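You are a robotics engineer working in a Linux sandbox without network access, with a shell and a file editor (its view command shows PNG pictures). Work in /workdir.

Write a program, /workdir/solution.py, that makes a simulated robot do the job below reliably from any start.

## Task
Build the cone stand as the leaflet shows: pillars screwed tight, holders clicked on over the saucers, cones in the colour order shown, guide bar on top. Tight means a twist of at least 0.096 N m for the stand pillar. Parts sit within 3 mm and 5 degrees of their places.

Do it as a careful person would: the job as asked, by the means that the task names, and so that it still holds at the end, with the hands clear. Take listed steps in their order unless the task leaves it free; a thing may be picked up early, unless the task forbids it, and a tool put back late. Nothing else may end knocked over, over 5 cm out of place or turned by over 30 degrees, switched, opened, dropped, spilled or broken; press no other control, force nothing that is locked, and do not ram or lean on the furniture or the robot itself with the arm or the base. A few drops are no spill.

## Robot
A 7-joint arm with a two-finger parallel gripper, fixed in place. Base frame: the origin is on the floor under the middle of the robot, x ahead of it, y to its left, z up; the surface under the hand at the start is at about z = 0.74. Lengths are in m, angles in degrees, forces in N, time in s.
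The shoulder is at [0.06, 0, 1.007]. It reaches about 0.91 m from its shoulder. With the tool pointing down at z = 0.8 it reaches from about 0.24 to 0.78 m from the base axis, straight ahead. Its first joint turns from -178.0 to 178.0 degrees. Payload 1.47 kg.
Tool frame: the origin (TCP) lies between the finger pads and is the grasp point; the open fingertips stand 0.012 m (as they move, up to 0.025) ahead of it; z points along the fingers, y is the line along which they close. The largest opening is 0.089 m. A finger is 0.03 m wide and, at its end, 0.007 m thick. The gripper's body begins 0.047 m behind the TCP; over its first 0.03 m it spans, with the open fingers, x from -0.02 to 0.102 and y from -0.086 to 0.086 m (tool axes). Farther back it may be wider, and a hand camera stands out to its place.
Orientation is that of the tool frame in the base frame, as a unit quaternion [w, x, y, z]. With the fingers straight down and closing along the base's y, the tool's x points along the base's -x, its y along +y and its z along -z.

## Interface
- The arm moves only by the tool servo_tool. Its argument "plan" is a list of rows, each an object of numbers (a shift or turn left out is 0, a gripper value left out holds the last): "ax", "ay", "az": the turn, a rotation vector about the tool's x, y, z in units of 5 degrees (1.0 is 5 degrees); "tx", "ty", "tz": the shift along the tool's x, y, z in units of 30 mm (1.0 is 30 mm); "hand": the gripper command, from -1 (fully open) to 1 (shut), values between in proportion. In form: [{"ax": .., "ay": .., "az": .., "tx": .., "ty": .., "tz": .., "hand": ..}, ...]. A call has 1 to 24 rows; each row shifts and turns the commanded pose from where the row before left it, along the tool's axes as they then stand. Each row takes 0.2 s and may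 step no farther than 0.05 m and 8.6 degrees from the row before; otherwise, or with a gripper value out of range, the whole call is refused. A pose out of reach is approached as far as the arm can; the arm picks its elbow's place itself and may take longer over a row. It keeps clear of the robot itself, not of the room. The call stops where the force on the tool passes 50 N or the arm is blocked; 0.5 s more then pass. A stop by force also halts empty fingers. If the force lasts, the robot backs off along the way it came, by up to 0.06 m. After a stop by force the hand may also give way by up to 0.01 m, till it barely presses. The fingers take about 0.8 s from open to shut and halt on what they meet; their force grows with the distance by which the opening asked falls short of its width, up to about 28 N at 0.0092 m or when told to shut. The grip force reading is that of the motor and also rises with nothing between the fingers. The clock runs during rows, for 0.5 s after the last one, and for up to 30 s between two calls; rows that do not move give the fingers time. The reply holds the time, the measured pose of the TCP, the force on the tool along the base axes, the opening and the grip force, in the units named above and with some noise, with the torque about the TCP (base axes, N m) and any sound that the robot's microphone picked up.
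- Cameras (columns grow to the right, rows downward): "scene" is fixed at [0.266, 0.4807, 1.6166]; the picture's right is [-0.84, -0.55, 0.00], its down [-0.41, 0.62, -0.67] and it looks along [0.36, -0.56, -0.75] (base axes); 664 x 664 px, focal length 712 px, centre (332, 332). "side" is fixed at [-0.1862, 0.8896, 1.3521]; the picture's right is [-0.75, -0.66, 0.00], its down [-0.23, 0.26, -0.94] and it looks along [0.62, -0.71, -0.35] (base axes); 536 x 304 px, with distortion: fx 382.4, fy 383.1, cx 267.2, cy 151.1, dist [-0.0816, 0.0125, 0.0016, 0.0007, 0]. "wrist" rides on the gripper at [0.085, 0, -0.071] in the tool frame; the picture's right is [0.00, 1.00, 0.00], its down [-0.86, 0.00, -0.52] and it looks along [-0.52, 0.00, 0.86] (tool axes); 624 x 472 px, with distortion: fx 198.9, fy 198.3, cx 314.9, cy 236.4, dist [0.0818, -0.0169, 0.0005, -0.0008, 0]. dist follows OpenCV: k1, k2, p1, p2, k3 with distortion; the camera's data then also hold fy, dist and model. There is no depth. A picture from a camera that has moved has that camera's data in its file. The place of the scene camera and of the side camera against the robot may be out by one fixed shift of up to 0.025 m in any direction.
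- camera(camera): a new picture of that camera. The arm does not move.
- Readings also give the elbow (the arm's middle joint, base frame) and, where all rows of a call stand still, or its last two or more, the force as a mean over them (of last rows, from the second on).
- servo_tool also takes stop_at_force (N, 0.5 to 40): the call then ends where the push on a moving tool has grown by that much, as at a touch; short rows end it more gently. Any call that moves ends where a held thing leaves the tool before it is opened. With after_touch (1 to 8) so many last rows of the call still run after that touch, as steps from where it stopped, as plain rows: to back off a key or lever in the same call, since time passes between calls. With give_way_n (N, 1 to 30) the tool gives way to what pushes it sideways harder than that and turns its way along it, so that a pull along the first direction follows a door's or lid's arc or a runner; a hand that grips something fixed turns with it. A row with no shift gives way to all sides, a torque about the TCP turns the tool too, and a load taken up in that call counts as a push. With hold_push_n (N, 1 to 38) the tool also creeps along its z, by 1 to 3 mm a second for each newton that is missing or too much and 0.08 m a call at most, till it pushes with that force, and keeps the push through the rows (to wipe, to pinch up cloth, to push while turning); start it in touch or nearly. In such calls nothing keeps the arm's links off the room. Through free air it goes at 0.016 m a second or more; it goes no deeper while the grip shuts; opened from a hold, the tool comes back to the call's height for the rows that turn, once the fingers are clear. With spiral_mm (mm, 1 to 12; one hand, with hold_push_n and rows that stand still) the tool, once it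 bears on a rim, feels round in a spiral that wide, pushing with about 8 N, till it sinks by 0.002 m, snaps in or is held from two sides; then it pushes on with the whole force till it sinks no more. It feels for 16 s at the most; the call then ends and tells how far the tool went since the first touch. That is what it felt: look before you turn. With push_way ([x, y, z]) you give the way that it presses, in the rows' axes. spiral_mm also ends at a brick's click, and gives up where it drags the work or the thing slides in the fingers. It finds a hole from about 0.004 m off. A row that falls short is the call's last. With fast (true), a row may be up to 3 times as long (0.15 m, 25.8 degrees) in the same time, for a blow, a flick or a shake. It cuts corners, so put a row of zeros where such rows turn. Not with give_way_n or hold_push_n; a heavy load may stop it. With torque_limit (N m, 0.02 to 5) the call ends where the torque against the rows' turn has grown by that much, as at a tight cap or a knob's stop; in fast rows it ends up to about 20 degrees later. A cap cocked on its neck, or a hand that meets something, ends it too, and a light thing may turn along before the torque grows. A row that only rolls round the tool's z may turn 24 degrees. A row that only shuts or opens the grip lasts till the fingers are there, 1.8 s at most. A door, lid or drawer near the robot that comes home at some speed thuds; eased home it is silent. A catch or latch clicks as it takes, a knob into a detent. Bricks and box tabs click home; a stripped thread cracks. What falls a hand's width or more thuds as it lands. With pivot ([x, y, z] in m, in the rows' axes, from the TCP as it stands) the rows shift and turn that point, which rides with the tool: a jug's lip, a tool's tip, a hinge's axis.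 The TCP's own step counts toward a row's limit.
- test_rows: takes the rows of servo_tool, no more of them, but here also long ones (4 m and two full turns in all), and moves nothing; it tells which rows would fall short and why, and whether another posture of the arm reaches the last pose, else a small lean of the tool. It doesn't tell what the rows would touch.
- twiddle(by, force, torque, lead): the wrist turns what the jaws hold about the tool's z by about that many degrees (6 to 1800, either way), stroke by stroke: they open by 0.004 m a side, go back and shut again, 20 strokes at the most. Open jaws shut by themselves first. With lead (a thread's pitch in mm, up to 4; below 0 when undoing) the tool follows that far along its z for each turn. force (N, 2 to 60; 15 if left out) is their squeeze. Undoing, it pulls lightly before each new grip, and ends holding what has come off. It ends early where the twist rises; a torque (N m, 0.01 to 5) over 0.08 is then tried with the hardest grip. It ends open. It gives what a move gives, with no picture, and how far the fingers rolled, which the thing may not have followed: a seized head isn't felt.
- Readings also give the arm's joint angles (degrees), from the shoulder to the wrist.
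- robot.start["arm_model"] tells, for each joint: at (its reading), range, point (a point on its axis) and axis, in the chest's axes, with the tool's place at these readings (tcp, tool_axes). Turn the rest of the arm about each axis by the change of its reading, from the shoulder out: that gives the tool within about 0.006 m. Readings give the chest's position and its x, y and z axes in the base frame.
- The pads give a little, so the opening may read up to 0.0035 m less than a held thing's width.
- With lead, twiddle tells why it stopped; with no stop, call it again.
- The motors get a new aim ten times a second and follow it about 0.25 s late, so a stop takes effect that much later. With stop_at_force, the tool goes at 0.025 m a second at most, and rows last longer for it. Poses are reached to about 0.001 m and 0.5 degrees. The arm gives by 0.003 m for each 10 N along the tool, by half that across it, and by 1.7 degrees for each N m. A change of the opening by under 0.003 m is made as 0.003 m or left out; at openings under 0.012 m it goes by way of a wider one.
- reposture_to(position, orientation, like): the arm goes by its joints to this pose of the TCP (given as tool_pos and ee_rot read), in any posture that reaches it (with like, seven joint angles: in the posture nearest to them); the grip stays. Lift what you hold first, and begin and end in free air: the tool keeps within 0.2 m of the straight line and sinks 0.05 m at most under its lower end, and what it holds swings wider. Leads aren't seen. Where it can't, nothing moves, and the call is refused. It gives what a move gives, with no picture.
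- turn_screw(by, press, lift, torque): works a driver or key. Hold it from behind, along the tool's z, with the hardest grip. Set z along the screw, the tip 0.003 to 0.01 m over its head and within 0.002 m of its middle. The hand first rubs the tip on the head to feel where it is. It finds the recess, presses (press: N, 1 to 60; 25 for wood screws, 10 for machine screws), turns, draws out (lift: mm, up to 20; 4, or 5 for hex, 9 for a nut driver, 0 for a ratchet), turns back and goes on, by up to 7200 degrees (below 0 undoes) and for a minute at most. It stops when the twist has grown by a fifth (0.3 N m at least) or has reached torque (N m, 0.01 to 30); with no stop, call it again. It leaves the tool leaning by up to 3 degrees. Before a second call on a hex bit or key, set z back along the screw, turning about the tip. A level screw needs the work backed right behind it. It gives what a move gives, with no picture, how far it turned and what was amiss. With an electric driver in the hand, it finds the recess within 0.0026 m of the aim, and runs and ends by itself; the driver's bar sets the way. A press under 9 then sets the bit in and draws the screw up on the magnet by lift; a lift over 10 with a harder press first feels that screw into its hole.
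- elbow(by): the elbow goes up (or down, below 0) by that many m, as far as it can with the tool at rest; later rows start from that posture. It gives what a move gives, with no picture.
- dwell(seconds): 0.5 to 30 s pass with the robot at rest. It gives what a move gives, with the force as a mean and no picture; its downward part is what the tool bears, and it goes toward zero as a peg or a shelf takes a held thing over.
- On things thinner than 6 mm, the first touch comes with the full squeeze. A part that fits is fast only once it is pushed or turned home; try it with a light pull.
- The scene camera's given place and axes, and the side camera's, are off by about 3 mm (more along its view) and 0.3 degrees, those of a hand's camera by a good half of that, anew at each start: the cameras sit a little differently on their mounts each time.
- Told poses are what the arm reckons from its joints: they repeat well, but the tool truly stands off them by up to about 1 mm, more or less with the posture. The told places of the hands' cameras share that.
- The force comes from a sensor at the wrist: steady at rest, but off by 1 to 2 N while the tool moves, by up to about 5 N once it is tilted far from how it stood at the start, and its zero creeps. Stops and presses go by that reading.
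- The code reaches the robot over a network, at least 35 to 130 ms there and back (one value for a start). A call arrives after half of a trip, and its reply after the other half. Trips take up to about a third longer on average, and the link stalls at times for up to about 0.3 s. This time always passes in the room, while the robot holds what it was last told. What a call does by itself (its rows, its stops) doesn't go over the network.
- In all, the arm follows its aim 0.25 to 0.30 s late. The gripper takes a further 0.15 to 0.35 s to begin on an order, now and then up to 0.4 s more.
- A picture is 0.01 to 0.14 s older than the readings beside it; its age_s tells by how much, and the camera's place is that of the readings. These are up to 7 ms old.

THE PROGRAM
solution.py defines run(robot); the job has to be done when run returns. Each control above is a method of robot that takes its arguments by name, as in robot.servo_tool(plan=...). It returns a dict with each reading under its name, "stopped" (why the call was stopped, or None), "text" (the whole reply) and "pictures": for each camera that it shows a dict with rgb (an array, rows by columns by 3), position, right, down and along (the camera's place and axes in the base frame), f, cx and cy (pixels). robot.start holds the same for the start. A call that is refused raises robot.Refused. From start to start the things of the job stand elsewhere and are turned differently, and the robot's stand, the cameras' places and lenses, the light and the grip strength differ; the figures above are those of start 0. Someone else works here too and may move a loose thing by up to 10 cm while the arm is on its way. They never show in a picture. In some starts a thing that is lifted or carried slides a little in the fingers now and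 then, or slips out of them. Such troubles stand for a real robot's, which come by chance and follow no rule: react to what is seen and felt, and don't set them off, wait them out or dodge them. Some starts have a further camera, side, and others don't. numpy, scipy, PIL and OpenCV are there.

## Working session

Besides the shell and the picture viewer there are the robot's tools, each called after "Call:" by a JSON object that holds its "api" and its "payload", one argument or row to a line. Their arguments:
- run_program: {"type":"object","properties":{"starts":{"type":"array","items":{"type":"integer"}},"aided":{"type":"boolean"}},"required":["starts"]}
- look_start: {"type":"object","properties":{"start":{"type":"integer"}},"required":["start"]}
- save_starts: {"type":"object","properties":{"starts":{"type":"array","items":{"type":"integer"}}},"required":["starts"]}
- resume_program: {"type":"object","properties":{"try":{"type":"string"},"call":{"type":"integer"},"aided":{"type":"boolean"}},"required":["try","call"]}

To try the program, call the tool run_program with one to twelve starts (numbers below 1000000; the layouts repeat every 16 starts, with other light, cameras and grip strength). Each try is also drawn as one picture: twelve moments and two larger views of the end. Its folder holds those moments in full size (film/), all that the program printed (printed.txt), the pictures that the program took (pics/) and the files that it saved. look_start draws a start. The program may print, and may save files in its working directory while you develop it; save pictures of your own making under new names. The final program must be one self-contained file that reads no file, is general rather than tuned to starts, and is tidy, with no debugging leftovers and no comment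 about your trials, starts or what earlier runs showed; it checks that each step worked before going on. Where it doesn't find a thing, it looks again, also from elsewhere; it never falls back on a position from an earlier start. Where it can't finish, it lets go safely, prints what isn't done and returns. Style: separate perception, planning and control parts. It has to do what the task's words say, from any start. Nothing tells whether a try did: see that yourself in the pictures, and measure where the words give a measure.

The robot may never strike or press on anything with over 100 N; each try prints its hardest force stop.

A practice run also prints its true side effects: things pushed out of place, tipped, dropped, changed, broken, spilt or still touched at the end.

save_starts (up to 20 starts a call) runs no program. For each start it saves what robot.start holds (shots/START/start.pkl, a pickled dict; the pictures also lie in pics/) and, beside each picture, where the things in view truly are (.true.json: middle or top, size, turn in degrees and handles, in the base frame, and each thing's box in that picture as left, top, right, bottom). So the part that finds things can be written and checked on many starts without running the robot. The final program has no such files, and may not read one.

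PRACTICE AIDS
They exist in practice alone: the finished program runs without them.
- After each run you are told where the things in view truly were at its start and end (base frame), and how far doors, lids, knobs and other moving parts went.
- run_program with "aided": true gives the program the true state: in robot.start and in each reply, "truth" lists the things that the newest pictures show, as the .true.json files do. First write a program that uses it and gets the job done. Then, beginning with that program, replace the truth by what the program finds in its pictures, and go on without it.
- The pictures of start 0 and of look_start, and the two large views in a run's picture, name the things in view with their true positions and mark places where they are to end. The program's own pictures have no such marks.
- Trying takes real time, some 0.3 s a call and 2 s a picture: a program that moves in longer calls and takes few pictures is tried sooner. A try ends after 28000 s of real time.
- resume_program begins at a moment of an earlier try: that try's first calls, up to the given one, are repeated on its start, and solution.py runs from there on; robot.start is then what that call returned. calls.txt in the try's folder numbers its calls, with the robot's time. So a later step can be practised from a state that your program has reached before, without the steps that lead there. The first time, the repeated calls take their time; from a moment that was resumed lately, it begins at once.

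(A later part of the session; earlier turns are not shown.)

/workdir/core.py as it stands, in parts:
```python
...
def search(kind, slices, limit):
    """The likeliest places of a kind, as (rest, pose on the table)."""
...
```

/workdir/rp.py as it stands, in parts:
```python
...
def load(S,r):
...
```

View /workdir/v/a.png

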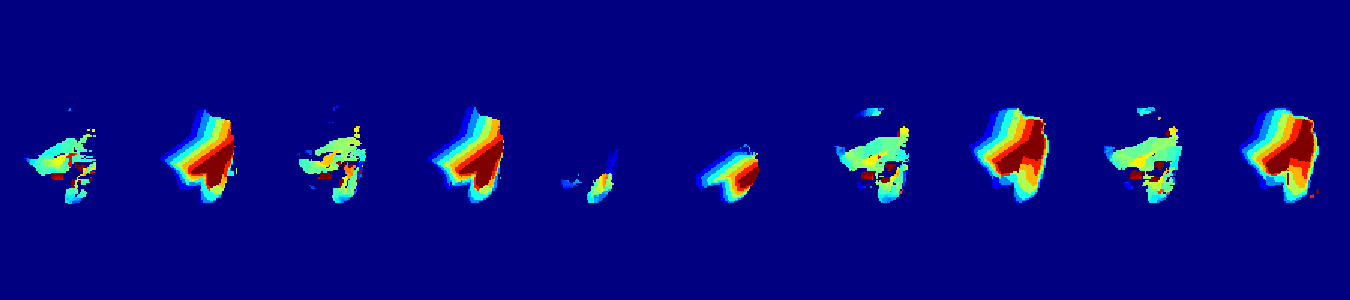

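```bash
cd /workdir && awk '$2>430 && $2<720' runs/066_start156/calls.txt | awk '{printf "%s:%s:%s ",$1,$2,substr($4,1,3)}'; echo; cat > e79.py <<'EOF'
import core as S, numpy as np, rp, sys
np.set_printoptions(precision=3,suppress=True)
cams,cam,view=rp.load(S,sys.argv[1])
for c in cams:
    if int(sys.argv[2])<=c<=int(sys.argv[3]):
        v=view(c,.089); print(c,v.tool[:3,3],'z',v.tool[:3,2],'x',v.tool[:3,0])
EOF
python e79.py runs/066_start156 170 300
```

```text
125:435.2:ser 126:436.4:ser 127:438.2:ser 128:438.3:cam 129:441.4:ser 130:444.3:ser 131:444.3:cam 132:446.1:ser 133:446.1:cam 134:449.7:ser 135:451.4:ser 136:454.2:ser 137:454.2:cam 138:458.6:ser 139:458.7:cam 140:460.5:ser 141:460.5:cam 142:465.9:ser 143:467.1:ser 144:468.9:ser 145:468.9:cam 146:476.2:ser 147:477.1:ser 148:478.8:rep 149:480.1:ser 150:486.0:ser 151:487.0:ser 152:487.0:cam 153:488.9:ser 154:488.9:cam 155:490.7:ser 156:491.5:ser 157:492.3:ser 158:495.6:ser 159:497.0:ser 160:499.8:ser 161:499.9:cam 162:505.2:ser 163:507.4:ser 164:507.4:cam 165:510.2:ser 166:510.2:cam 167:512.2:ser 168:513.4:ser 169:514.9:ser 170:522.5:ser 171:523.2:ser 172:525.6:rep 173:526.4:ser 174:528.9:ser 175:528.9:cam 176:530.6:ser 177:530.6:cam 178:534.2:ser 179:535.6:ser 180:538.4:ser 181:538.4:cam 182:543.7:ser 183:544.7:ser 184:544.7:cam 185:547.3:ser 186:548.1:ser 187:548.1:cam 188:551.1:ser 189:552.4:ser 190:553.8:ser 191:555.2:ser 192:557.4:ser 193:558.2:ser 194:560.0:ser 195:562.9:ser 196:565.9:ser 197:568.1:ser 198:569.9:ser 199:569.9:cam 200:572.8:ser 201:578.0:ser 202:580.0:ser 203:580.0:cam 204:581.7:ser 205:581.8:cam 206:585.3:ser 207:586.7:ser 208:589.5:ser 209:589.5:cam 210:594.6:ser 211:595.4:ser 212:597.1:ser 213:600.5:ser 214:602.1:rep 215:604.0:ser 216:604.0:cam 217:606.7:ser 218:606.8:cam 219:609.4:ser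 220:609.5:cam 221:612.4:ser 222:612.5:cam 223:616.3:ser 224:616.4:cam 225:620.3:ser 226:620.3:cam 227:634.1:ser 228:634.2:cam 229:636.9:ser 230:636.9:cam 231:639.6:ser 232:639.7:cam 233:642.6:ser 234:642.7:cam 235:646.6:ser 236:646.6:cam 237:650.5:ser 238:650.6:cam 239:655.7:ser 240:656.9:ser 241:656.9:cam 242:660.8:ser 243:660.9:cam 244:664.8:ser 245:664.8:cam 246:679.9:ser 247:685.4:ser 248:688.1:ser 249:688.2:cam 250:689.9:ser 251:690.0:cam 252:693.5:ser 253:695.2:ser 254:698.0:ser 255:698.1:cam 256:703.5:ser 257:707.3:ser 258:707.4:cam 259:710.1:ser 260:710.9:ser 261:711.7:ser 262:712.5:ser 263:712.5:cam 264:713.5:ser 265:715.0:ser 266:716.2:ser 267:718.0:ser 
175 [ 0.336 -0.315  0.9  ] z [ 0.15  -0.166 -0.975] x [ 0.637 -0.737  0.224]
177 [ 0.336 -0.316  0.83 ] z [ 0.147 -0.176 -0.973] x [ 0.639 -0.734  0.229]
181 [ 0.337 -0.316  0.831] z [ 0.147 -0.176 -0.973] x [ 0.639 -0.734  0.23 ]
184 [0.653 0.063 0.894] z [ 0.125 -0.195 -0.973] x [ 0.533 -0.814  0.232]
187 [0.654 0.063 0.867] z [ 0.13  -0.19  -0.973] x [ 0.531 -0.815  0.23 ]
199 [0.65  0.063 0.905] z [-0.01  -0.005 -1.   ] x [ 0.866 -0.501 -0.006]
203 [ 0.629 -0.157  0.887] z [-0.013  0.806 -0.592] x [-0.009  0.592  0.806]
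205 [ 0.632 -0.156  0.817] z [-0.007  0.806 -0.591] x [-0.005  0.591  0.806]
209 [ 0.631 -0.156  0.817] z [-0.016  0.806 -0.591] x [-0.009  0.591  0.806]
216 [ 0.423 -0.168  1.021] z [ 0.385 -0.177 -0.906] x [ 0.821 -0.383  0.424]
218 [0.455 0.071 1.019] z [ 0.418  0.07  -0.906] x [0.893 0.154 0.423]
220 [0.343 0.285 1.019] z [ 0.296  0.294 -0.909] x [0.642 0.643 0.417]
222 [0.528 0.467 0.999] z [ 0.225  0.212 -0.951] x [0.673 0.672 0.309]
224 [0.712 0.116 0.998] z [ 0.304  0.056 -0.951] x [0.936 0.166 0.309]
226 [ 0.657 -0.277  0.998] z [ 0.284 -0.127 -0.95 ] x [ 0.858 -0.408  0.311]
228 [ 0.344 -0.282  1.02 ] z [ 0.301 -0.301 -0.905] x [ 0.644 -0.635  0.426]
230 [ 0.456 -0.068  1.02 ] z [ 0.418 -0.077 -0.905] x [ 0.891 -0.16   0.425]
232 [0.423 0.17  1.02 ] z [ 0.382  0.176 -0.907] x [0.824 0.381 0.42 ]
234 [0.658 0.28  0.999] z [ 0.28   0.129 -0.951] x [0.861 0.404 0.309]
236 [ 0.71  -0.113  0.999] z [ 0.305 -0.051 -0.951] x [ 0.936 -0.169  0.309]
238 [ 0.526 -0.466  1.001] z [ 0.219 -0.223 -0.95 ] x [ 0.67  -0.673  0.313]
241 [0.581 0.103 0.996] z [ 0.003 -0.173 -0.985] x [-0.002 -0.985  0.173]
243 [0.562 0.083 0.996] z [ 0.172 -0.006 -0.985] x [ 0.985 -0.002  0.172]
245 [0.58  0.063 0.997] z [ 0.006  0.181 -0.983] x [-0.002  0.983  0.181]
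249 [ 0.693 -0.17   0.89 ] z [ 0.433 -0.344 -0.833] x [-0.654  0.515 -0.553]
251 [ 0.693 -0.171  0.821] z [ 0.436 -0.344 -0.831] x [-0.645  0.524 -0.556]
255 [ 0.693 -0.17   0.82 ] z [ 0.435 -0.353 -0.828] x [-0.647  0.517 -0.56 ]
258 [ 0.32  -0.324  0.812] z [ 0.761  0.442 -0.475] x [0.412 0.238 0.88 ]
263 [ 0.322 -0.324  0.784] z [ 0.762  0.446 -0.469] x [0.41  0.23  0.883]
272 [ 0.336 -0.315  0.9  ] z [ 0.     0.007 -1.   ] x [ 0.659 -0.752 -0.005]
274 [ 0.336 -0.315  0.831] z [-0.001 -0.005 -1.   ] x [ 0.653 -0.757  0.003]
278 [ 0.336 -0.316  0.83 ] z [-0.001 -0.005 -1.   ] x [ 0.654 -0.757  0.003]
280 [0.58  0.079 0.895] z [ 0.005 -0.003 -1.   ] x [0.998 0.056 0.005]
285 [0.58  0.079 0.867] z [ 0.006 -0.003 -1.   ] x [0.999 0.055 0.005]
299 [0.574 0.078 0.904] z [-0.014 -0.002 -1.   ] x [ 0.965  0.26  -0.014]
```

```bash
cd /workdir && grep -l "left the tool" runs/*/log.txt | wc -l; f=$(grep -l "left the tool" runs/*/log.txt | tail -1); echo $f; grep -n -m1 -B6 -A22 "left the tool" $f | cut -c1-200; sed -n 1,200p dev.py
```

```text
25
runs/053_start67/log.txt
297- 395  652.9      reposture_to {} [0.6465, -0.1246, 1.1503] F [0.5, -0.5, -0.9] w 0.0164 J2 -10 J3 34 J7 -14 
298- 396  655.3      reposture_to {} [0.4711, -0.0876, 1.1401] F [0.3, -0.2, -0.3] w 0.0164 J2 -10 J3 0 J7 0 
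299- 396  655.3 CHECKPOINT
300- 396  655.3 TROUBLE there is no room to put the pillar down as it is held
301- 397  658.6      servo_tool {'stop_at_force': 5.0} [0.4709, -0.0867, 1.1893] F [0.4, -0.3, -1.0] w 0.0164 J2 -6 J3 0 J7 0 
302- 397  658.6 CHECKPOINT
303: 398  662.6      servo_tool {} [0.4883, 0.0104, 0.9223] F [0.2, -0.1, 0.5] w 0.0 J2 8 J3 6 J7 2 heard: thud | stopped in row 11: the held thing left the tool; the commanded pose is now the measure
304- 398  662.6 TROUBLE a move was stopped: stopped in row 11: the held thing left the tool; the commanded pose is now the measured one
305- 399  663.5      servo_tool {} [0.4884, 0.0104, 0.9224] F [0.1, -0.1, 0.2] w 0.0 J2 8 J3 6 J7 2 
306- 412  686.0 STOCK v93-98 missing [] base 0.56
307- 412  686.0       pillar m0.48 err [ 0.3 -0.4  0.9] tilt 90/90 [ 0.475 -0.023  0.749]
308- 412  686.0 CHECKPOINT
309- 412  686.0 PICK pillar [ 0.475 -0.023  0.749] mount cost 1.6 lean 40 w 0.018
310- 413  703.8      servo_tool {} [0.6001, -0.379, 1.0005] F [0.3, -0.3, 0.3] w 0.038 J2 23 J3 -11 J7 -4 
311- 415  708.1   v99 refine True pillar m0.33 err [ 0.8 -0.5  0.9] tilt 90/90
312- 417  710.0   v100 refine True pillar m0.32 err [ 1.1 -0.5  0.9] tilt 90/90
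313- 417  710.0   ends False 0.06
314- 419  714.6      servo_tool {'stop_at_force': 4.0} [0.4563, -0.0209, 0.7699] F [-0.3, -0.2, 0.3] w 0.038 J2 36 J3 2 J7 3 
315- 419  714.6    lowered, left -0.8 mm, xy off [0.5 0.3]
316- 420  716.1      servo_tool {} [0.4563, -0.0209, 0.7701] F [0.0, 0.2, 0.6] w 0.0196 J2 36 J3 2 J7 3 
317- 421  718.9      servo_tool {'stop_at_force': 5.0} [0.4569, -0.0209, 0.8098] F [-0.1, -0.2, -0.9] w 0.0196 J2 31 J3 2 J7 3 
318- 422  718.9   v101 held s0.27 pillar m0.28 err [ 0.9 -0.3  0.4] tilt 90/90 <-  [ 0.7 -0.2  0.6] tilt 90/90
319- 425  726.5   v102 held s0.39 pillar m0.44 err [ 0.5 -0.7  0.8] tilt 0/0 <-  [ 0.5 -0.7  0.6] tilt 0/0
320- 425  726.5   v102 track True base m0.56 err [-0.4 -0.1 -0.1] tilt 0/0 yaw 0.1
321- 426  729.3      servo_tool {'stop_at_force': 4.0} [0.6622, -0.1207, 0.8424] F [-0.2, -0.4, -0.8] w 0.0196 J2 36 J3 22 J7 -118 
322- 426  729.3    lowered, left -0.1 mm, xy off [-0.3  1. ]
323- 429  731.0   v103 held s0.37 pillar m0.42 err [0.2 0.1 1.5] tilt 0/0 <-  [0.2 0.1 1.4] tilt 0/0
324- 429  731.0   v103 track True base m0.61 err [-0.2  0.1 -0.1] tilt 0/0 yaw 0.1
325- 435  739.1      servo_tool {'stop_at_force': 1.5} [0.6658, -0.1234, 0.8358] F [-0.2, -0.5, 0.4] w 0.0196 J2 37 J3 22 J7 -119 stopped in row 14: TOUCH
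# ---------------- development logging (not part of the final program) ----------------
import pickle as _pk, time as _time, traceback as _tb, os as _os
_JL = open('joints.txt', 'w', buffering=1); _LOG = open('log.txt', 'w', buffering=1); _ST = dict(n=0, truth=[], calls=0, clock=0, t0=_time.time())
_TR = []
def L(*a): print('%4d %6.1f' % (_ST['calls'], _ST['clock']), *a, file=_LOG)
def wrap(angle): return (angle + 180.0) % 360.0 - 180.0
_NM = {'leaflet': 'leaflet', 'pillar board': 'pillar parts', 'cone board': 'cone parts', 'base': 'stand base', 'pillar': 'stand pillar', 'bar': 'bar', 'saucer': 'saucer', 'holder': 'holder'}
def _err(t):
    c = [x for x in _ST['truth'] if _NM.get(t.kind.name, 'overlocker') in x['name']]
    if not c: return '%s m%.2f at %s tilt %.0f' % (t.kind.name, t.match, t.middle.round(3), t.tilt)
    b = min(c, key=lambda x: np.linalg.norm(x['centre'] - t.middle))
    y = ' yaw %.1f' % (wrap(2 * (bearing(t.pose[:, 0]) - b['yaw'])) / 2) if t.kind.name in ('base', 'bar') else ''
    return '%s m%.2f err %s tilt %.0f/%s%s' % (t.kind.name, t.match, ((t.middle - b['centre']) * 1000).round(1), t.tilt, b['tilt'], y)
class _Robot:
    def __init__(s, r): s.r = r; s.start = r.start; s.Refused = r.Refused
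    def __getattr__(s, name):
        def call(**k):
            if _ST['calls'] > 1600 or _time.time() - _ST['t0'] > 5000: raise RuntimeError('watchdog')
            o = _drop(s, name, k) or getattr(s.r, name)(**k); _JL.write('%d %s %s %s\n' % (_ST['calls'] + 1, name, o.get('tool_pos'), o.get('joint angles'))); _ST['calls'] += 1; _ST['clock'] = o.get('clock', _ST['clock'])
            if name == 'camera':
                _ST['truth'] = o.get('truth', []); _TR.append(_ST['truth']); _ST['pic'] = o['pictures']['wrist']
            else:
                extra = [l for l in o['text'].split('\n') if not l.startswith(('clock', 'tool_pos', 'ee_rot', 'force', 'mean', 'wrist', 'width', 'grasp', 'joint', 'elbow', 'chest', 'truth', 'stops so far'))]
                if extra or name != 'servo_tool' or set(k) - {'plan'} or 'hand' in k['plan'][0]:
                    L('    ', name, {a: b for a, b in k.items() if a not in ('plan', 'push_way', 'position', 'orientation', 'like')}, o.get('tool_pos'), 'F', o.get('force'), 'w', o.get('width'), 'J2 %.0f J3 %.0f J7 %.0f' % (o['joint angles'][1], o['joint angles'][2], o['joint angles'][6]), re.sub(r'stops so far: \d+, the hardest at \d+ N', '', ' | '.join(extra)).replace('the force on the tool changed by as much as was asked; the commanded pose now lies on the row\'s line, as far along as the tool got','TOUCH')[:330])
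            return o
        return call
_DROPPED = collections.Counter(); _RNG = []
def _drop(s, name, k):
    B = _ST.get('B')
    if not _RNG: _RNG.append(np.random.default_rng(int(s.start['pictures']['wrist']['rgb'].sum()) + SEED))
    if not (B and B.scene.held and _ST.get('fuse') and name == 'servo_tool' and 'tx' in k['plan'][0]): return None
    n = _ST['fuse'] - 1; _ST['fuse'] = max(_ST['fuse'] - len(k['plan']), 0)
    if _ST['fuse']: return None
    fam = family(B.scene.held.kind); _DROPPED[fam] += 1; rows = [dict(r) for r in k['plan'][:n + 3]]
    rows[n]['hand'] = float(np.clip(1 - 2 * (B.arm.opening + 0.012) / OPEN, -1, 1))
    s.r.servo_tool(**dict(k, plan=rows)); o = s.r.servo_tool(plan=[{'hand': 1.0}]); _ST['calls'] += 1
    L('DROPPED', B.scene.held.kind.name, o['tool_pos'])
    return dict(o, stopped='test drop')
def _arm_fuse(s, r, part, tool):
    p, most = DROP.get(family(part.kind), (0, 0)); _ST['fuse'] = 0
    if _DROPPED[family(part.kind)] < most and _RNG[0].random() < p: _ST['fuse'] = int(_RNG[0].integers(2, 36 if DROP.get('stop') else 46))
def _wrap(cls, name, before=None, after=None):
    f = getattr(cls, name)
    def g(s, *a, **k):
        if before: before(s, *a)
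        r = f(s, *a, **k)
        if after: after(s, r, *a)
        return r
    setattr(cls, name, g)
def _state(sc): return dict(things=[(t.kind.name, t.pose, t.slack, t.seat, t is sc.held) for t in sc.things], in_tool=sc.in_tool)
def _looked(s, v):
    B = _ST['B']; _ST['n'] += 1
    _pk.dump(dict(pic=_ST['pic'], tcp=s.tool[:3, 3], tool=s.tool, opening=s.opening, truth=_ST['truth'], error=s.camera.error, mount=s.camera.mount, table=s.camera.table_colour, **_state(B.scene)), open('v%03d.pkl' % _ST['n'], 'wb'))
    _pk.dump(dict(error=s.camera.error, mount=s.camera.mount, table=s.camera.table_colour, colours=B.colours, bare=B.scene.bare_table, cloth=np.float32(B.scene.cloth_height), **_state(B.scene)), open('s%04d.pkl' % _ST['calls'], 'wb')) if False else None
_wrap(Arm, 'view', after=_looked); _wrap(Scene, 'grasp', after=_arm_fuse)
_wrap(Scene, 'track_base', after=lambda s, r, v: L('  v%d track' % _ST['n'], r, _err(s.one('base'))))
_wrap(Scene, 'refine', after=lambda s, r, t, v: L('  v%d refine' % _ST['n'], r, _err(t)))
_wrap(Scene, 'confirm_seated', after=lambda s, r, t, *a: L('  v%d seated' % _ST['n'], r, _err(t)))
def _pre(s, v, *a): _ST['pre'] = _err(Thing(s.held.kind, v.tool @ s.in_tool))
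_wrap(Scene, 'track_held', before=_pre, after=lambda s, r, v, *a: L('  v%d held' % _ST['n'], 's%.2f' % s.held.support, _err(s.held), '<-', _ST['pre'].split('err')[-1]))
def _stock(s, r, v, *a):
    L('STOCK v%d-%d missing' % (_ST['n'] - len(v) + 1, _ST['n']), s.missing(), 'base %.2f' % s.one('base').match if s.one('base') else '')
    T = {(x['name'], *np.round(np.array(x['centre']) / .01)): x for tr in _TR[-len(v):] for x in tr}; keep = _ST['truth']; _ST['truth'] = list(T.values())
    for t in s.things:
        if t.kind.loose and t.seat is None and t is not s.held and (a and any(h.kind is t.kind for h in a[0]) or t.match < 0.2): L('     ', _err(t), t.middle.round(3))
    for x in T.values():
        if any(n in x['name'] for n in ('saucer', 'cone holder', 'overlocker cone', 'stand pillar', 'guide bar')) and not s.held and min(np.linalg.norm(t.middle - x['centre']) for t in s.things if t.kind.loose) > .006: L('      MISSED', x['name'], x['centre'], x['tilt'])
    _ST['truth'] = keep
_wrap(Scene, 'take_stock', after=_stock)
def _side(s, r, t, v):
    if t.kind.name == 'saucer': L('  ends', r, np.round(wall_contrast(t, v[-1]) or -1, 2))
    if t.kind.name == 'pillar' and t.attitude == 'lying': L('  ends', r, '%.2f' % pin_lead(t, v, [o for o in s.things if o is not t]))
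_wrap(Scene, 'mend_mix_up', after=_side)
def _mv(s, m, *a): L('PICK', m.part.kind.name, m.part.middle.round(3), 'rest' if m.goals else 'mount', 'cost %.1f lean %.0f w %.3f' % (m.cost, angle_between(m.pick[:3, 2], -UP), m.grip.width))
_wrap(Builder, 'pick', before=_mv); _wrap(Arm, 'shove', before=lambda s, w: L('DRAG', s.tool[:3, 3].round(3), w.round(3)))
_wrap(Arm, 'lower', after=lambda s, r, g, *a: L('   lowered, left %.1f mm, xy off %s' % (r * 1000, ((s.tool - g)[:2, 3] * 1000).round(1))))
def _ckpt(s, *a):
    if DROP.get('stop') == a[0][0][0]: raise RuntimeError('stopped as asked at ' + DROP['stop'])
    sc = s.scene; c = s.arm.camera
    _pk.dump(dict(error=c.error, mount=c.mount, table=c.table_colour, colours=s.colours, bare=sc.bare_table, cloth=np.float32(sc.cloth_height), **_state(sc)), open('c%04d.pkl' % _ST['calls'], 'wb')); L('CHECKPOINT')
_wrap(Builder, 'advance', before=_ckpt)
_TS = []
def _ti(s, *a):
    Exception.__init__(s, *a); L('TROUBLE', *a); _TS.append(a[0])
    if not ('test drop' in a[0] or DROP and 'slipped' in a[0]): print('%d T' % _ST['calls'], a[0].replace('a move was stopped: ', '')[:50])
    if len(_TS) > 6 and len(set(_TS[-7:])) < 3 and not any('drop' in x or 'slipped' in x for x in _TS[-7:]): raise RuntimeError('stuck')
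Trouble.__init__ = _ti
def _restore(B, f):
    d = _pk.load(open(f, 'rb')); c = B.arm.camera; c.error, c.mount, c.table_colour = d['error'], d['mount'], d['table']
    B.colours = d['colours']; B.scene.bare_table, B.scene.cloth_height = d['bare'], d['cloth']
    B.scene.things = [Thing(KINDS[k], P, slack=sl, seat=se) for k, P, sl, se, h in d['things']]
    B.explore = lambda: None
_run = run
if DROP: MOST_TROUBLES = 30
def run(robot):
    global RESUME
    robot = _Robot(robot)
    if RESUME:
        def _far(f):
            ls = [l for l in open(_os.path.dirname(f) + '/joints.txt') if '[' in l and int(l.split()[0]) <= int(f[-8:-4])]
            return np.abs(np.array(eval(ls[-1][ls[-1].rindex('['):])) - robot.start['joint angles']).max()
        RESUME = min(['/workdir/' + f.replace('/workdir/', '') for f in RESUME.split(',')], key=_far)
        _ST['calls'] = int(RESUME[-8:-4])
        if 'wrist' not in robot.start.get('pictures', {}): robot.start = dict(robot.start, pictures=robot.r.camera(camera='wrist')['pictures']); _ST['calls'] += 1
    def made(s, *a):
        _ST['B'] = s
        if RESUME: _restore(s, RESUME)
    _wrap(Builder, '__init__', after=made)
    try: _run(robot)
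    except Exception: _tb.print_exc(file=_LOG); print(_tb.format_exc().strip().split('\n')[-1][:150])
    L('END real %.0f s cpu %.0f' % (_time.time() - _ST['t0'], _time.process_time())); print('end', _ST['calls'], dict(_DROPPED))
```

```bash
cd /workdir && cat > e80.py <<'EOF'
import glob,re,pickle,numpy as np,os
NM={'holder':'cone holder','saucer':'cone saucer','cone':'overlocker cone','pillar':'stand pillar','bar':'guide bar'}
rows=[]
for f in sorted(glob.glob('runs/*/log.txt')):
    L=open(f).read().split('\n'); kind=None; lastv=0; r=os.path.dirname(f)
    for i,l in enumerate(L):
        m=re.search(r'PICK (\w+ cone|\w+)',l)
        if m: kind=m[1].split()[-1]; way='rest' if ' rest ' in l else 'mount'
        m=re.search(r' v(\d+) ',l)
        if m: lastv=int(m[1])
        if ('DROPPED' in l or ('left the tool' in l and 'servo_tool' in l)) and kind:
            p=np.array(eval(re.search(r'\[[-\d., ]+\]',l)[0]))
            st=next((x for x in L[i:i+40] if 'STOCK' in x),None)
            if not st: continue
            a,b=map(int,re.search(r'v(\d+)-(\d+)',st).groups())
            def truths(ns):
                out=[]
                for n in ns:
                    try: d=pickle.load(open(f'{r}/v{n:03d}.pkl','rb'))
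                    except Exception: continue
                    out+=[np.array(t['centre']) for t in d['truth'] if NM[kind] in t['name']]
                return out
            try: d=pickle.load(open(f'{r}/v{lastv:03d}.pkl','rb'))
            except Exception: continue
            if 'things' not in d: continue
            known=[P[:3,3] for k,P,_,_,h in d['things'] if k.split()[-1]==kind and not h]
            new=[t for t in truths(range(a,b+1)) if all(np.linalg.norm((t-k)[:2])>(0.035 if kind!='pillar' else .09) for k in known)]
            rows.append((kind,way,r[5:],p,new[0] if new else None))
for kind in NM:
    R=[x for x in rows if x[0]==kind]; D=[np.linalg.norm((x[4]-x[3])[:2]) for x in R if x[4] is not None]
    print(kind,len(R),'unseen',sum(x[4] is None for x in R),np.round(sorted(D),2))
for x in rows:
    if x[0] in('holder','cone','saucer') and (x[4] is None or np.linalg.norm((x[4]-x[3])[:2])>.15): print(x[0],x[1],x[2],x[3].round(2),None if x[4] is None else x[4].round(2))
EOF
python e80.py
```

```text
Traceback (most recent call last):
  File "/workdir/e80.py", line 15, in <module>
    a,b=map(int,re.search(r'v(\d+)-(\d+)',st).groups())
                ^^^^^^^^^^^^^^^^^^^^^^^^^^^^^^^^^^^^
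AttributeError: 'NoneType' object has no attribute 'groups'
```

```bash
cd /workdir && sed -i "s/if not st: continue/if not st or not re.search(r'v(\\\\d+)-(\\\\d+)',st): continue/" e80.py && python e80.py
```

```text
holder 26 unseen 2 [0.   0.   0.   0.01 0.03 0.03 0.03 0.04 0.04 0.04 0.04 0.05 0.05 0.06
 0.06 0.06 0.08 0.08 0.09 0.13 0.14 0.14 0.19 0.21]
saucer 18 unseen 1 [0.   0.   0.   0.   0.   0.01 0.01 0.01 0.01 0.02 0.03 0.04 0.04 0.05
 0.05 0.05 0.07]
cone 23 unseen 0 [0.   0.   0.   0.01 0.01 0.02 0.02 0.02 0.04 0.06 0.07 0.08 0.09 0.1
 0.1  0.13 0.13 0.37 0.37 0.39 0.4  0.43 0.44]
pillar 56 unseen 2 [0.   0.   0.   0.   0.   0.   0.   0.   0.   0.01 0.02 0.02 0.03 0.03
 0.04 0.04 0.05 0.05 0.05 0.05 0.05 0.06 0.06 0.06 0.06 0.06 0.06 0.07
 0.07 0.07 0.07 0.07 0.08 0.08 0.09 0.09 0.09 0.09 0.1  0.1  0.11 0.11
 0.11 0.11 0.11 0.12 0.13 0.15 0.15 0.16 0.2  0.39 0.45 0.75]
bar 11 unseen 1 [0.   0.02 0.02 0.03 0.04 0.05 0.06 0.07 0.09 0.14]
cone mount 027_start13 [ 0.58 -0.02  0.92] [0.82 0.26 0.76]
cone mount 027_start13 [ 0.65 -0.07  0.92] [0.82 0.26 0.76]
saucer mount 028_start14 [0.71 0.2  0.8 ] None
holder mount 028_start15 [ 0.33 -0.31  0.82] None
cone mount 028_start15 [0.58 0.06 0.88] [0.65 0.49 0.77]
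holder rest 028_start3 [ 0.54 -0.11  0.81] None
cone mount 028_start3 [0.44 0.35 0.87] [0.83 0.32 0.76]
cone mount 028_start3 [0.48 0.05 0.86] [0.83 0.32 0.76]
holder rest 038_start43 [ 0.33 -0.37  0.81] [ 0.22 -0.53  0.76]
holder rest 040_start73 [ 0.56 -0.31  0.82] [ 0.6  -0.1   0.76]
cone mount 040_start77 [ 0.64 -0.1   0.9 ] [0.82 0.26 0.76]
```

```bash
cd /workdir && grep -n "cloth\|inset" src/*.py dev.py | grep -v "^dev.py.*dump" | cut -c1-170; ls runs/*/c0*.pkl | wc -l; ls runs/05*/c0*.pkl | sed 's/\/c0.*//' | uniq -c | tr '\n' ' '
```

```text
src/d_perception.py:12:    "cloth": ((-0.11, -0.29, 0.0), (0.025, 0.08, 0.45)),
src/d_perception.py:128:        self.likely["plain"] = 1 - sum(self.likely[name] for name in CONE_COLOURS + ("cloth", "black"))
src/d_perception.py:197:    def inset(self):
src/d_perception.py:281:    volume *= slices.inset()[::2, ::2, None] > heights - TABLE + 0.02  # the room is seen past the edge
src/d_perception.py:793:        self.bare_table = self.cloth_height = np.zeros((len(GRID_X), len(GRID_Y)))
src/d_perception.py:831:        self.cloth_height = np.max([height * (slices.at("cloth", height) > 0.5)
src/e_planning.py:238:    def cloth_depth(self, tools, spheres):
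src/e_planning.py:241:        heights = sample(np.float32(self.scene.cloth_height), cells)
src/e_planning.py:258:                    + 25 * self.cloth_depth(tools, spheres) + (lean[usable] / 70) ** 2
src/e_planning.py:513:        return np.minimum(*self.gaps(tools, spheres)) - self.cloth_depth(tools, spheres)
dev.py:91:    B.colours = d['colours']; B.scene.bare_table, B.scene.cloth_height = d['bare'], d['cloth']
1358
      1 runs/050_start102       5 runs/051_start100       4 runs/051_start102       4 runs/051_start78       4 runs/051_start81       9 runs/052_start65       8 runs/052_start71       2 runs/052_start72       7 runs/052_start74       3 runs/053_start65       8 runs/053_start67       4 runs/054_start67       2 runs/054_start68       7 runs/054_start69       4 runs/054_start70      11 runs/054_start73       6 runs/054_start75 
```

```bash
cd /workdir && cat src/c_robot.py
```

```text
# ======================================================================================
# The robot's shape and joints
# ======================================================================================

OPEN = 0.089


def fingertip_reach(opening):
    """How far the fingertips stand ahead of the TCP; they swing on 55 mm links."""
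    return np.sqrt(0.055 ** 2 - (opening / 2 - 0.009) ** 2) - 0.030


@functools.lru_cache(maxsize=None)
def finger_spheres(opening):
    """Both fingers with their links, as rows of (x, y, z, radius) in the tool frame."""
    pad, tip = opening / 2, fingertip_reach(opening)
    swing = np.arcsin((pad - 0.009) / 0.055) + np.radians(24)
    knee = np.array([0.035 + 0.044 * np.sin(swing), -0.092 + 0.044 * np.cos(swing)])
    chain = np.array([(0.035, -0.092), knee, (pad + 0.022, tip - 0.060), (pad + 0.011, tip - 0.047)])
    spheres = [(x, pad + y, tip, 0.0) for x in (-0.015, 0.015) for y in (0, 0.007)]
    spheres += [(x, pad + 0.0035, tip - back, 0.0035)
                for x in np.linspace(-0.0115, 0.0115, 5) for back in (0.0035, 0.009)]
    spheres += [(x, pad + 0.007, tip - back, 0.007)
                for x in (-0.008, 0, 0.008) for back in (0.016, 0.024, 0.032, 0.04)]
    spheres += [(0, *(a + share * (b - a)), 0.013)
                for a, b in zip(chain, chain[1:]) for share in (0.5, 1.0)]
    return np.vstack([spheres, np.array(spheres) * (1, -1, 1, 1)])


HAND_BODY = np.array(
    [(x, y, -0.054, 0.008) for x in (-0.014, 0.014) for y in np.linspace(-0.04, 0.04, 11)]
    + [(0, y, -0.067, 0.021) for y in np.linspace(-0.032, 0.032, 5)]
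    + [(0, y, -0.088, 0.032) for y in (-0.021, 0, 0.021)]
    + [(0, y, z, 0.039) for y in (-0.015, 0.015) for z in (-0.112, -0.138)]
    + [(x, y, z, 0.02) for x in (-0.022, 0.022) for y in (-0.034, 0.034) for z in (-0.125, -0.145)]
    + [(0, 0, z, 0.05) for z in (-0.165, -0.2, -0.23)]
    + [(0, -0.04, -0.165, 0.018)]
    + [(-0.045, y, z, 0.016) for y in (-0.011, 0.011) for z in (-0.093, -0.111, -0.129)])
CAMERA_BODY = np.array([(0.092, 0, -0.075, 0.02), (0.088, 0, -0.09, 0.02), (0.06, 0, -0.108, 0.014)])


def hand_spheres(opening):
    return np.vstack([finger_spheres(round(min(opening, OPEN), 3)), HAND_BODY, CAMERA_BODY])


SHOULDER = np.array([0.06, 0.0, 1.007])
UPPER_ARM, FOREARM, FOREARM_BEND = 0.2977, 0.3512, np.radians(12.75)
WRIST_BEHIND, WRIST_ASIDE = 0.247, 0.076
LAST_JOINT_RANGE = 155.0
LEAST_SPARE, PLANNED_SPARE = 0.001, 0.006  # of the arm's reach: on the way, and at a pose to work in

Posture = collections.namedtuple("Posture", "spheres last_joint spare strain")


def arm_posture(tools):
    """The elbow-up posture for an array of tool poses, with the reach that it has to spare."""
    def dot(a, b):
        return np.sum(a * b, axis=1, keepdims=True)

    axis = tools[:, :3, 2]
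    flange = tools[:, :3, 3] - WRIST_BEHIND * axis
    outward = aside = unit((flange - SHOULDER) * (1, 1, 0))
    for _ in range(5):
        wrist = flange - WRIST_ASIDE * aside
        span = np.linalg.norm(wrist - SHOULDER, axis=1, keepdims=True)
        along = (wrist - SHOULDER) / span
        above = unit(UP - along[:, 2:] * along)
        ahead = np.clip((span ** 2 + UPPER_ARM ** 2 - FOREARM ** 2) / (2 * span), -UPPER_ARM, UPPER_ARM)
        elbow = SHOULDER + ahead * along + np.sqrt(UPPER_ARM ** 2 - ahead ** 2) * above
        chord = unit(wrist - elbow)
        forearm = (np.cos(FOREARM_BEND) * chord
                   + np.sin(FOREARM_BEND) * np.cross(np.cross(along, above), chord))
        straight = dot(forearm, axis)
        aside = unit(forearm - straight * axis)
    last = np.degrees(np.arctan2(-dot(aside, tools[:, :3, 1]), dot(aside, tools[:, :3, 0])))
    facing = dot(aside, outward)
    spare = np.min([UPPER_ARM + FOREARM - span, dot(wrist - SHOULDER, outward) - 0.145,
                    0.991 - straight, (straight + 0.78) / 5, (facing + 0.03) / 5], axis=0)
    strain = (0.4 * (last / LAST_JOINT_RANGE) ** 2 + 0.5 * (1 - facing)
              + 5 * np.maximum(straight - 0.8, 0))
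    centres = [flange, (flange + wrist) / 2] + [wrist - back * forearm for back in (0, 0.07, 0.14, 0.21)]
    radii = np.tile([0.055, 0.06, 0.075, 0.07, 0.07, 0.07], (len(tools), 1))
    return Posture(np.dstack([np.stack(centres, axis=1), radii]), last[:, 0], spare[:, 0], strain[:, 0])


class Chain:
    """The arm's joints. It follows a way with their least motion, so its posture can drift."""

    def __init__(self, start, tool):
        model = start["arm_model"]
        chest = pose(start["chest position"], np.transpose(start["chest axes"]))
        self.axes, self.points = unit(model["axis"] @ chest[:3, :3].T), apply(chest, model["point"])
        self.zero, self.tool, self.limits = np.array(model["at"]), tool, np.transpose(model["range"])

    def kinematics(self, angles):
        """The tool's pose, and its motion for each joint's."""
        frame, joints = np.eye(4), []
        for axis, point, angle in zip(self.axes, self.points, np.radians(angles - self.zero)):
            joints.append((frame[:3, :3] @ axis, apply(frame, point)))
            rotation = cv2.Rodrigues(axis * angle)[0]
            frame = frame @ pose(point - rotation @ point, rotation)
        tool, (axes, points) = frame @ self.tool, np.transpose(joints, (1, 0, 2))
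        return tool, np.c_[np.cross(axes, tool[:3, 3] - points), axes].T

    def track(self, angles, poses):
        """The joint angles that the arm will pass through along the poses."""
        track = [np.array(angles, float)]
        for goal, share in itertools.product(poses, (0.5, 1.0)):
            tool, motions = self.kinematics(track[-1])
            miss = np.r_[goal[:3, 3] - tool[:3, 3], tool[:3, :3] @ rotation_between(tool, goal)]
            step = motions.T @ np.linalg.solve(motions @ motions.T + 1e-4 * np.eye(6), share * miss)
            track.append(np.clip(track[-1] + np.degrees(step).clip(-25, 25), *self.limits))
        return np.array(track)

    def risk(self, angles, poses):
        """How near the wrist comes to flipping over or to a joint's limit along the poses."""
        track = self.track(angles, poses)
        return (0.1 * max(min(angles[5], 12) - track[:, 5].min(), 0)
                + 0.1 * max(np.abs(track[:, 6]).max() - max(abs(angles[6]), 166), 0)
                + 0.003 * max(abs(track[-1, 2]) - 20, 0))


def pointing(heading, lean=0.0):
    """The tool pointing down, with the camera's side towards heading and the tips leaning that way."""
    return turn("z", heading) @ turn("x", 180) @ turn("y", lean)


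def around_shoulder(radius, azimuth, height):
    return shift(*SHOULDER[:2], height) @ turn("z", azimuth) @ shift(x=radius)
```

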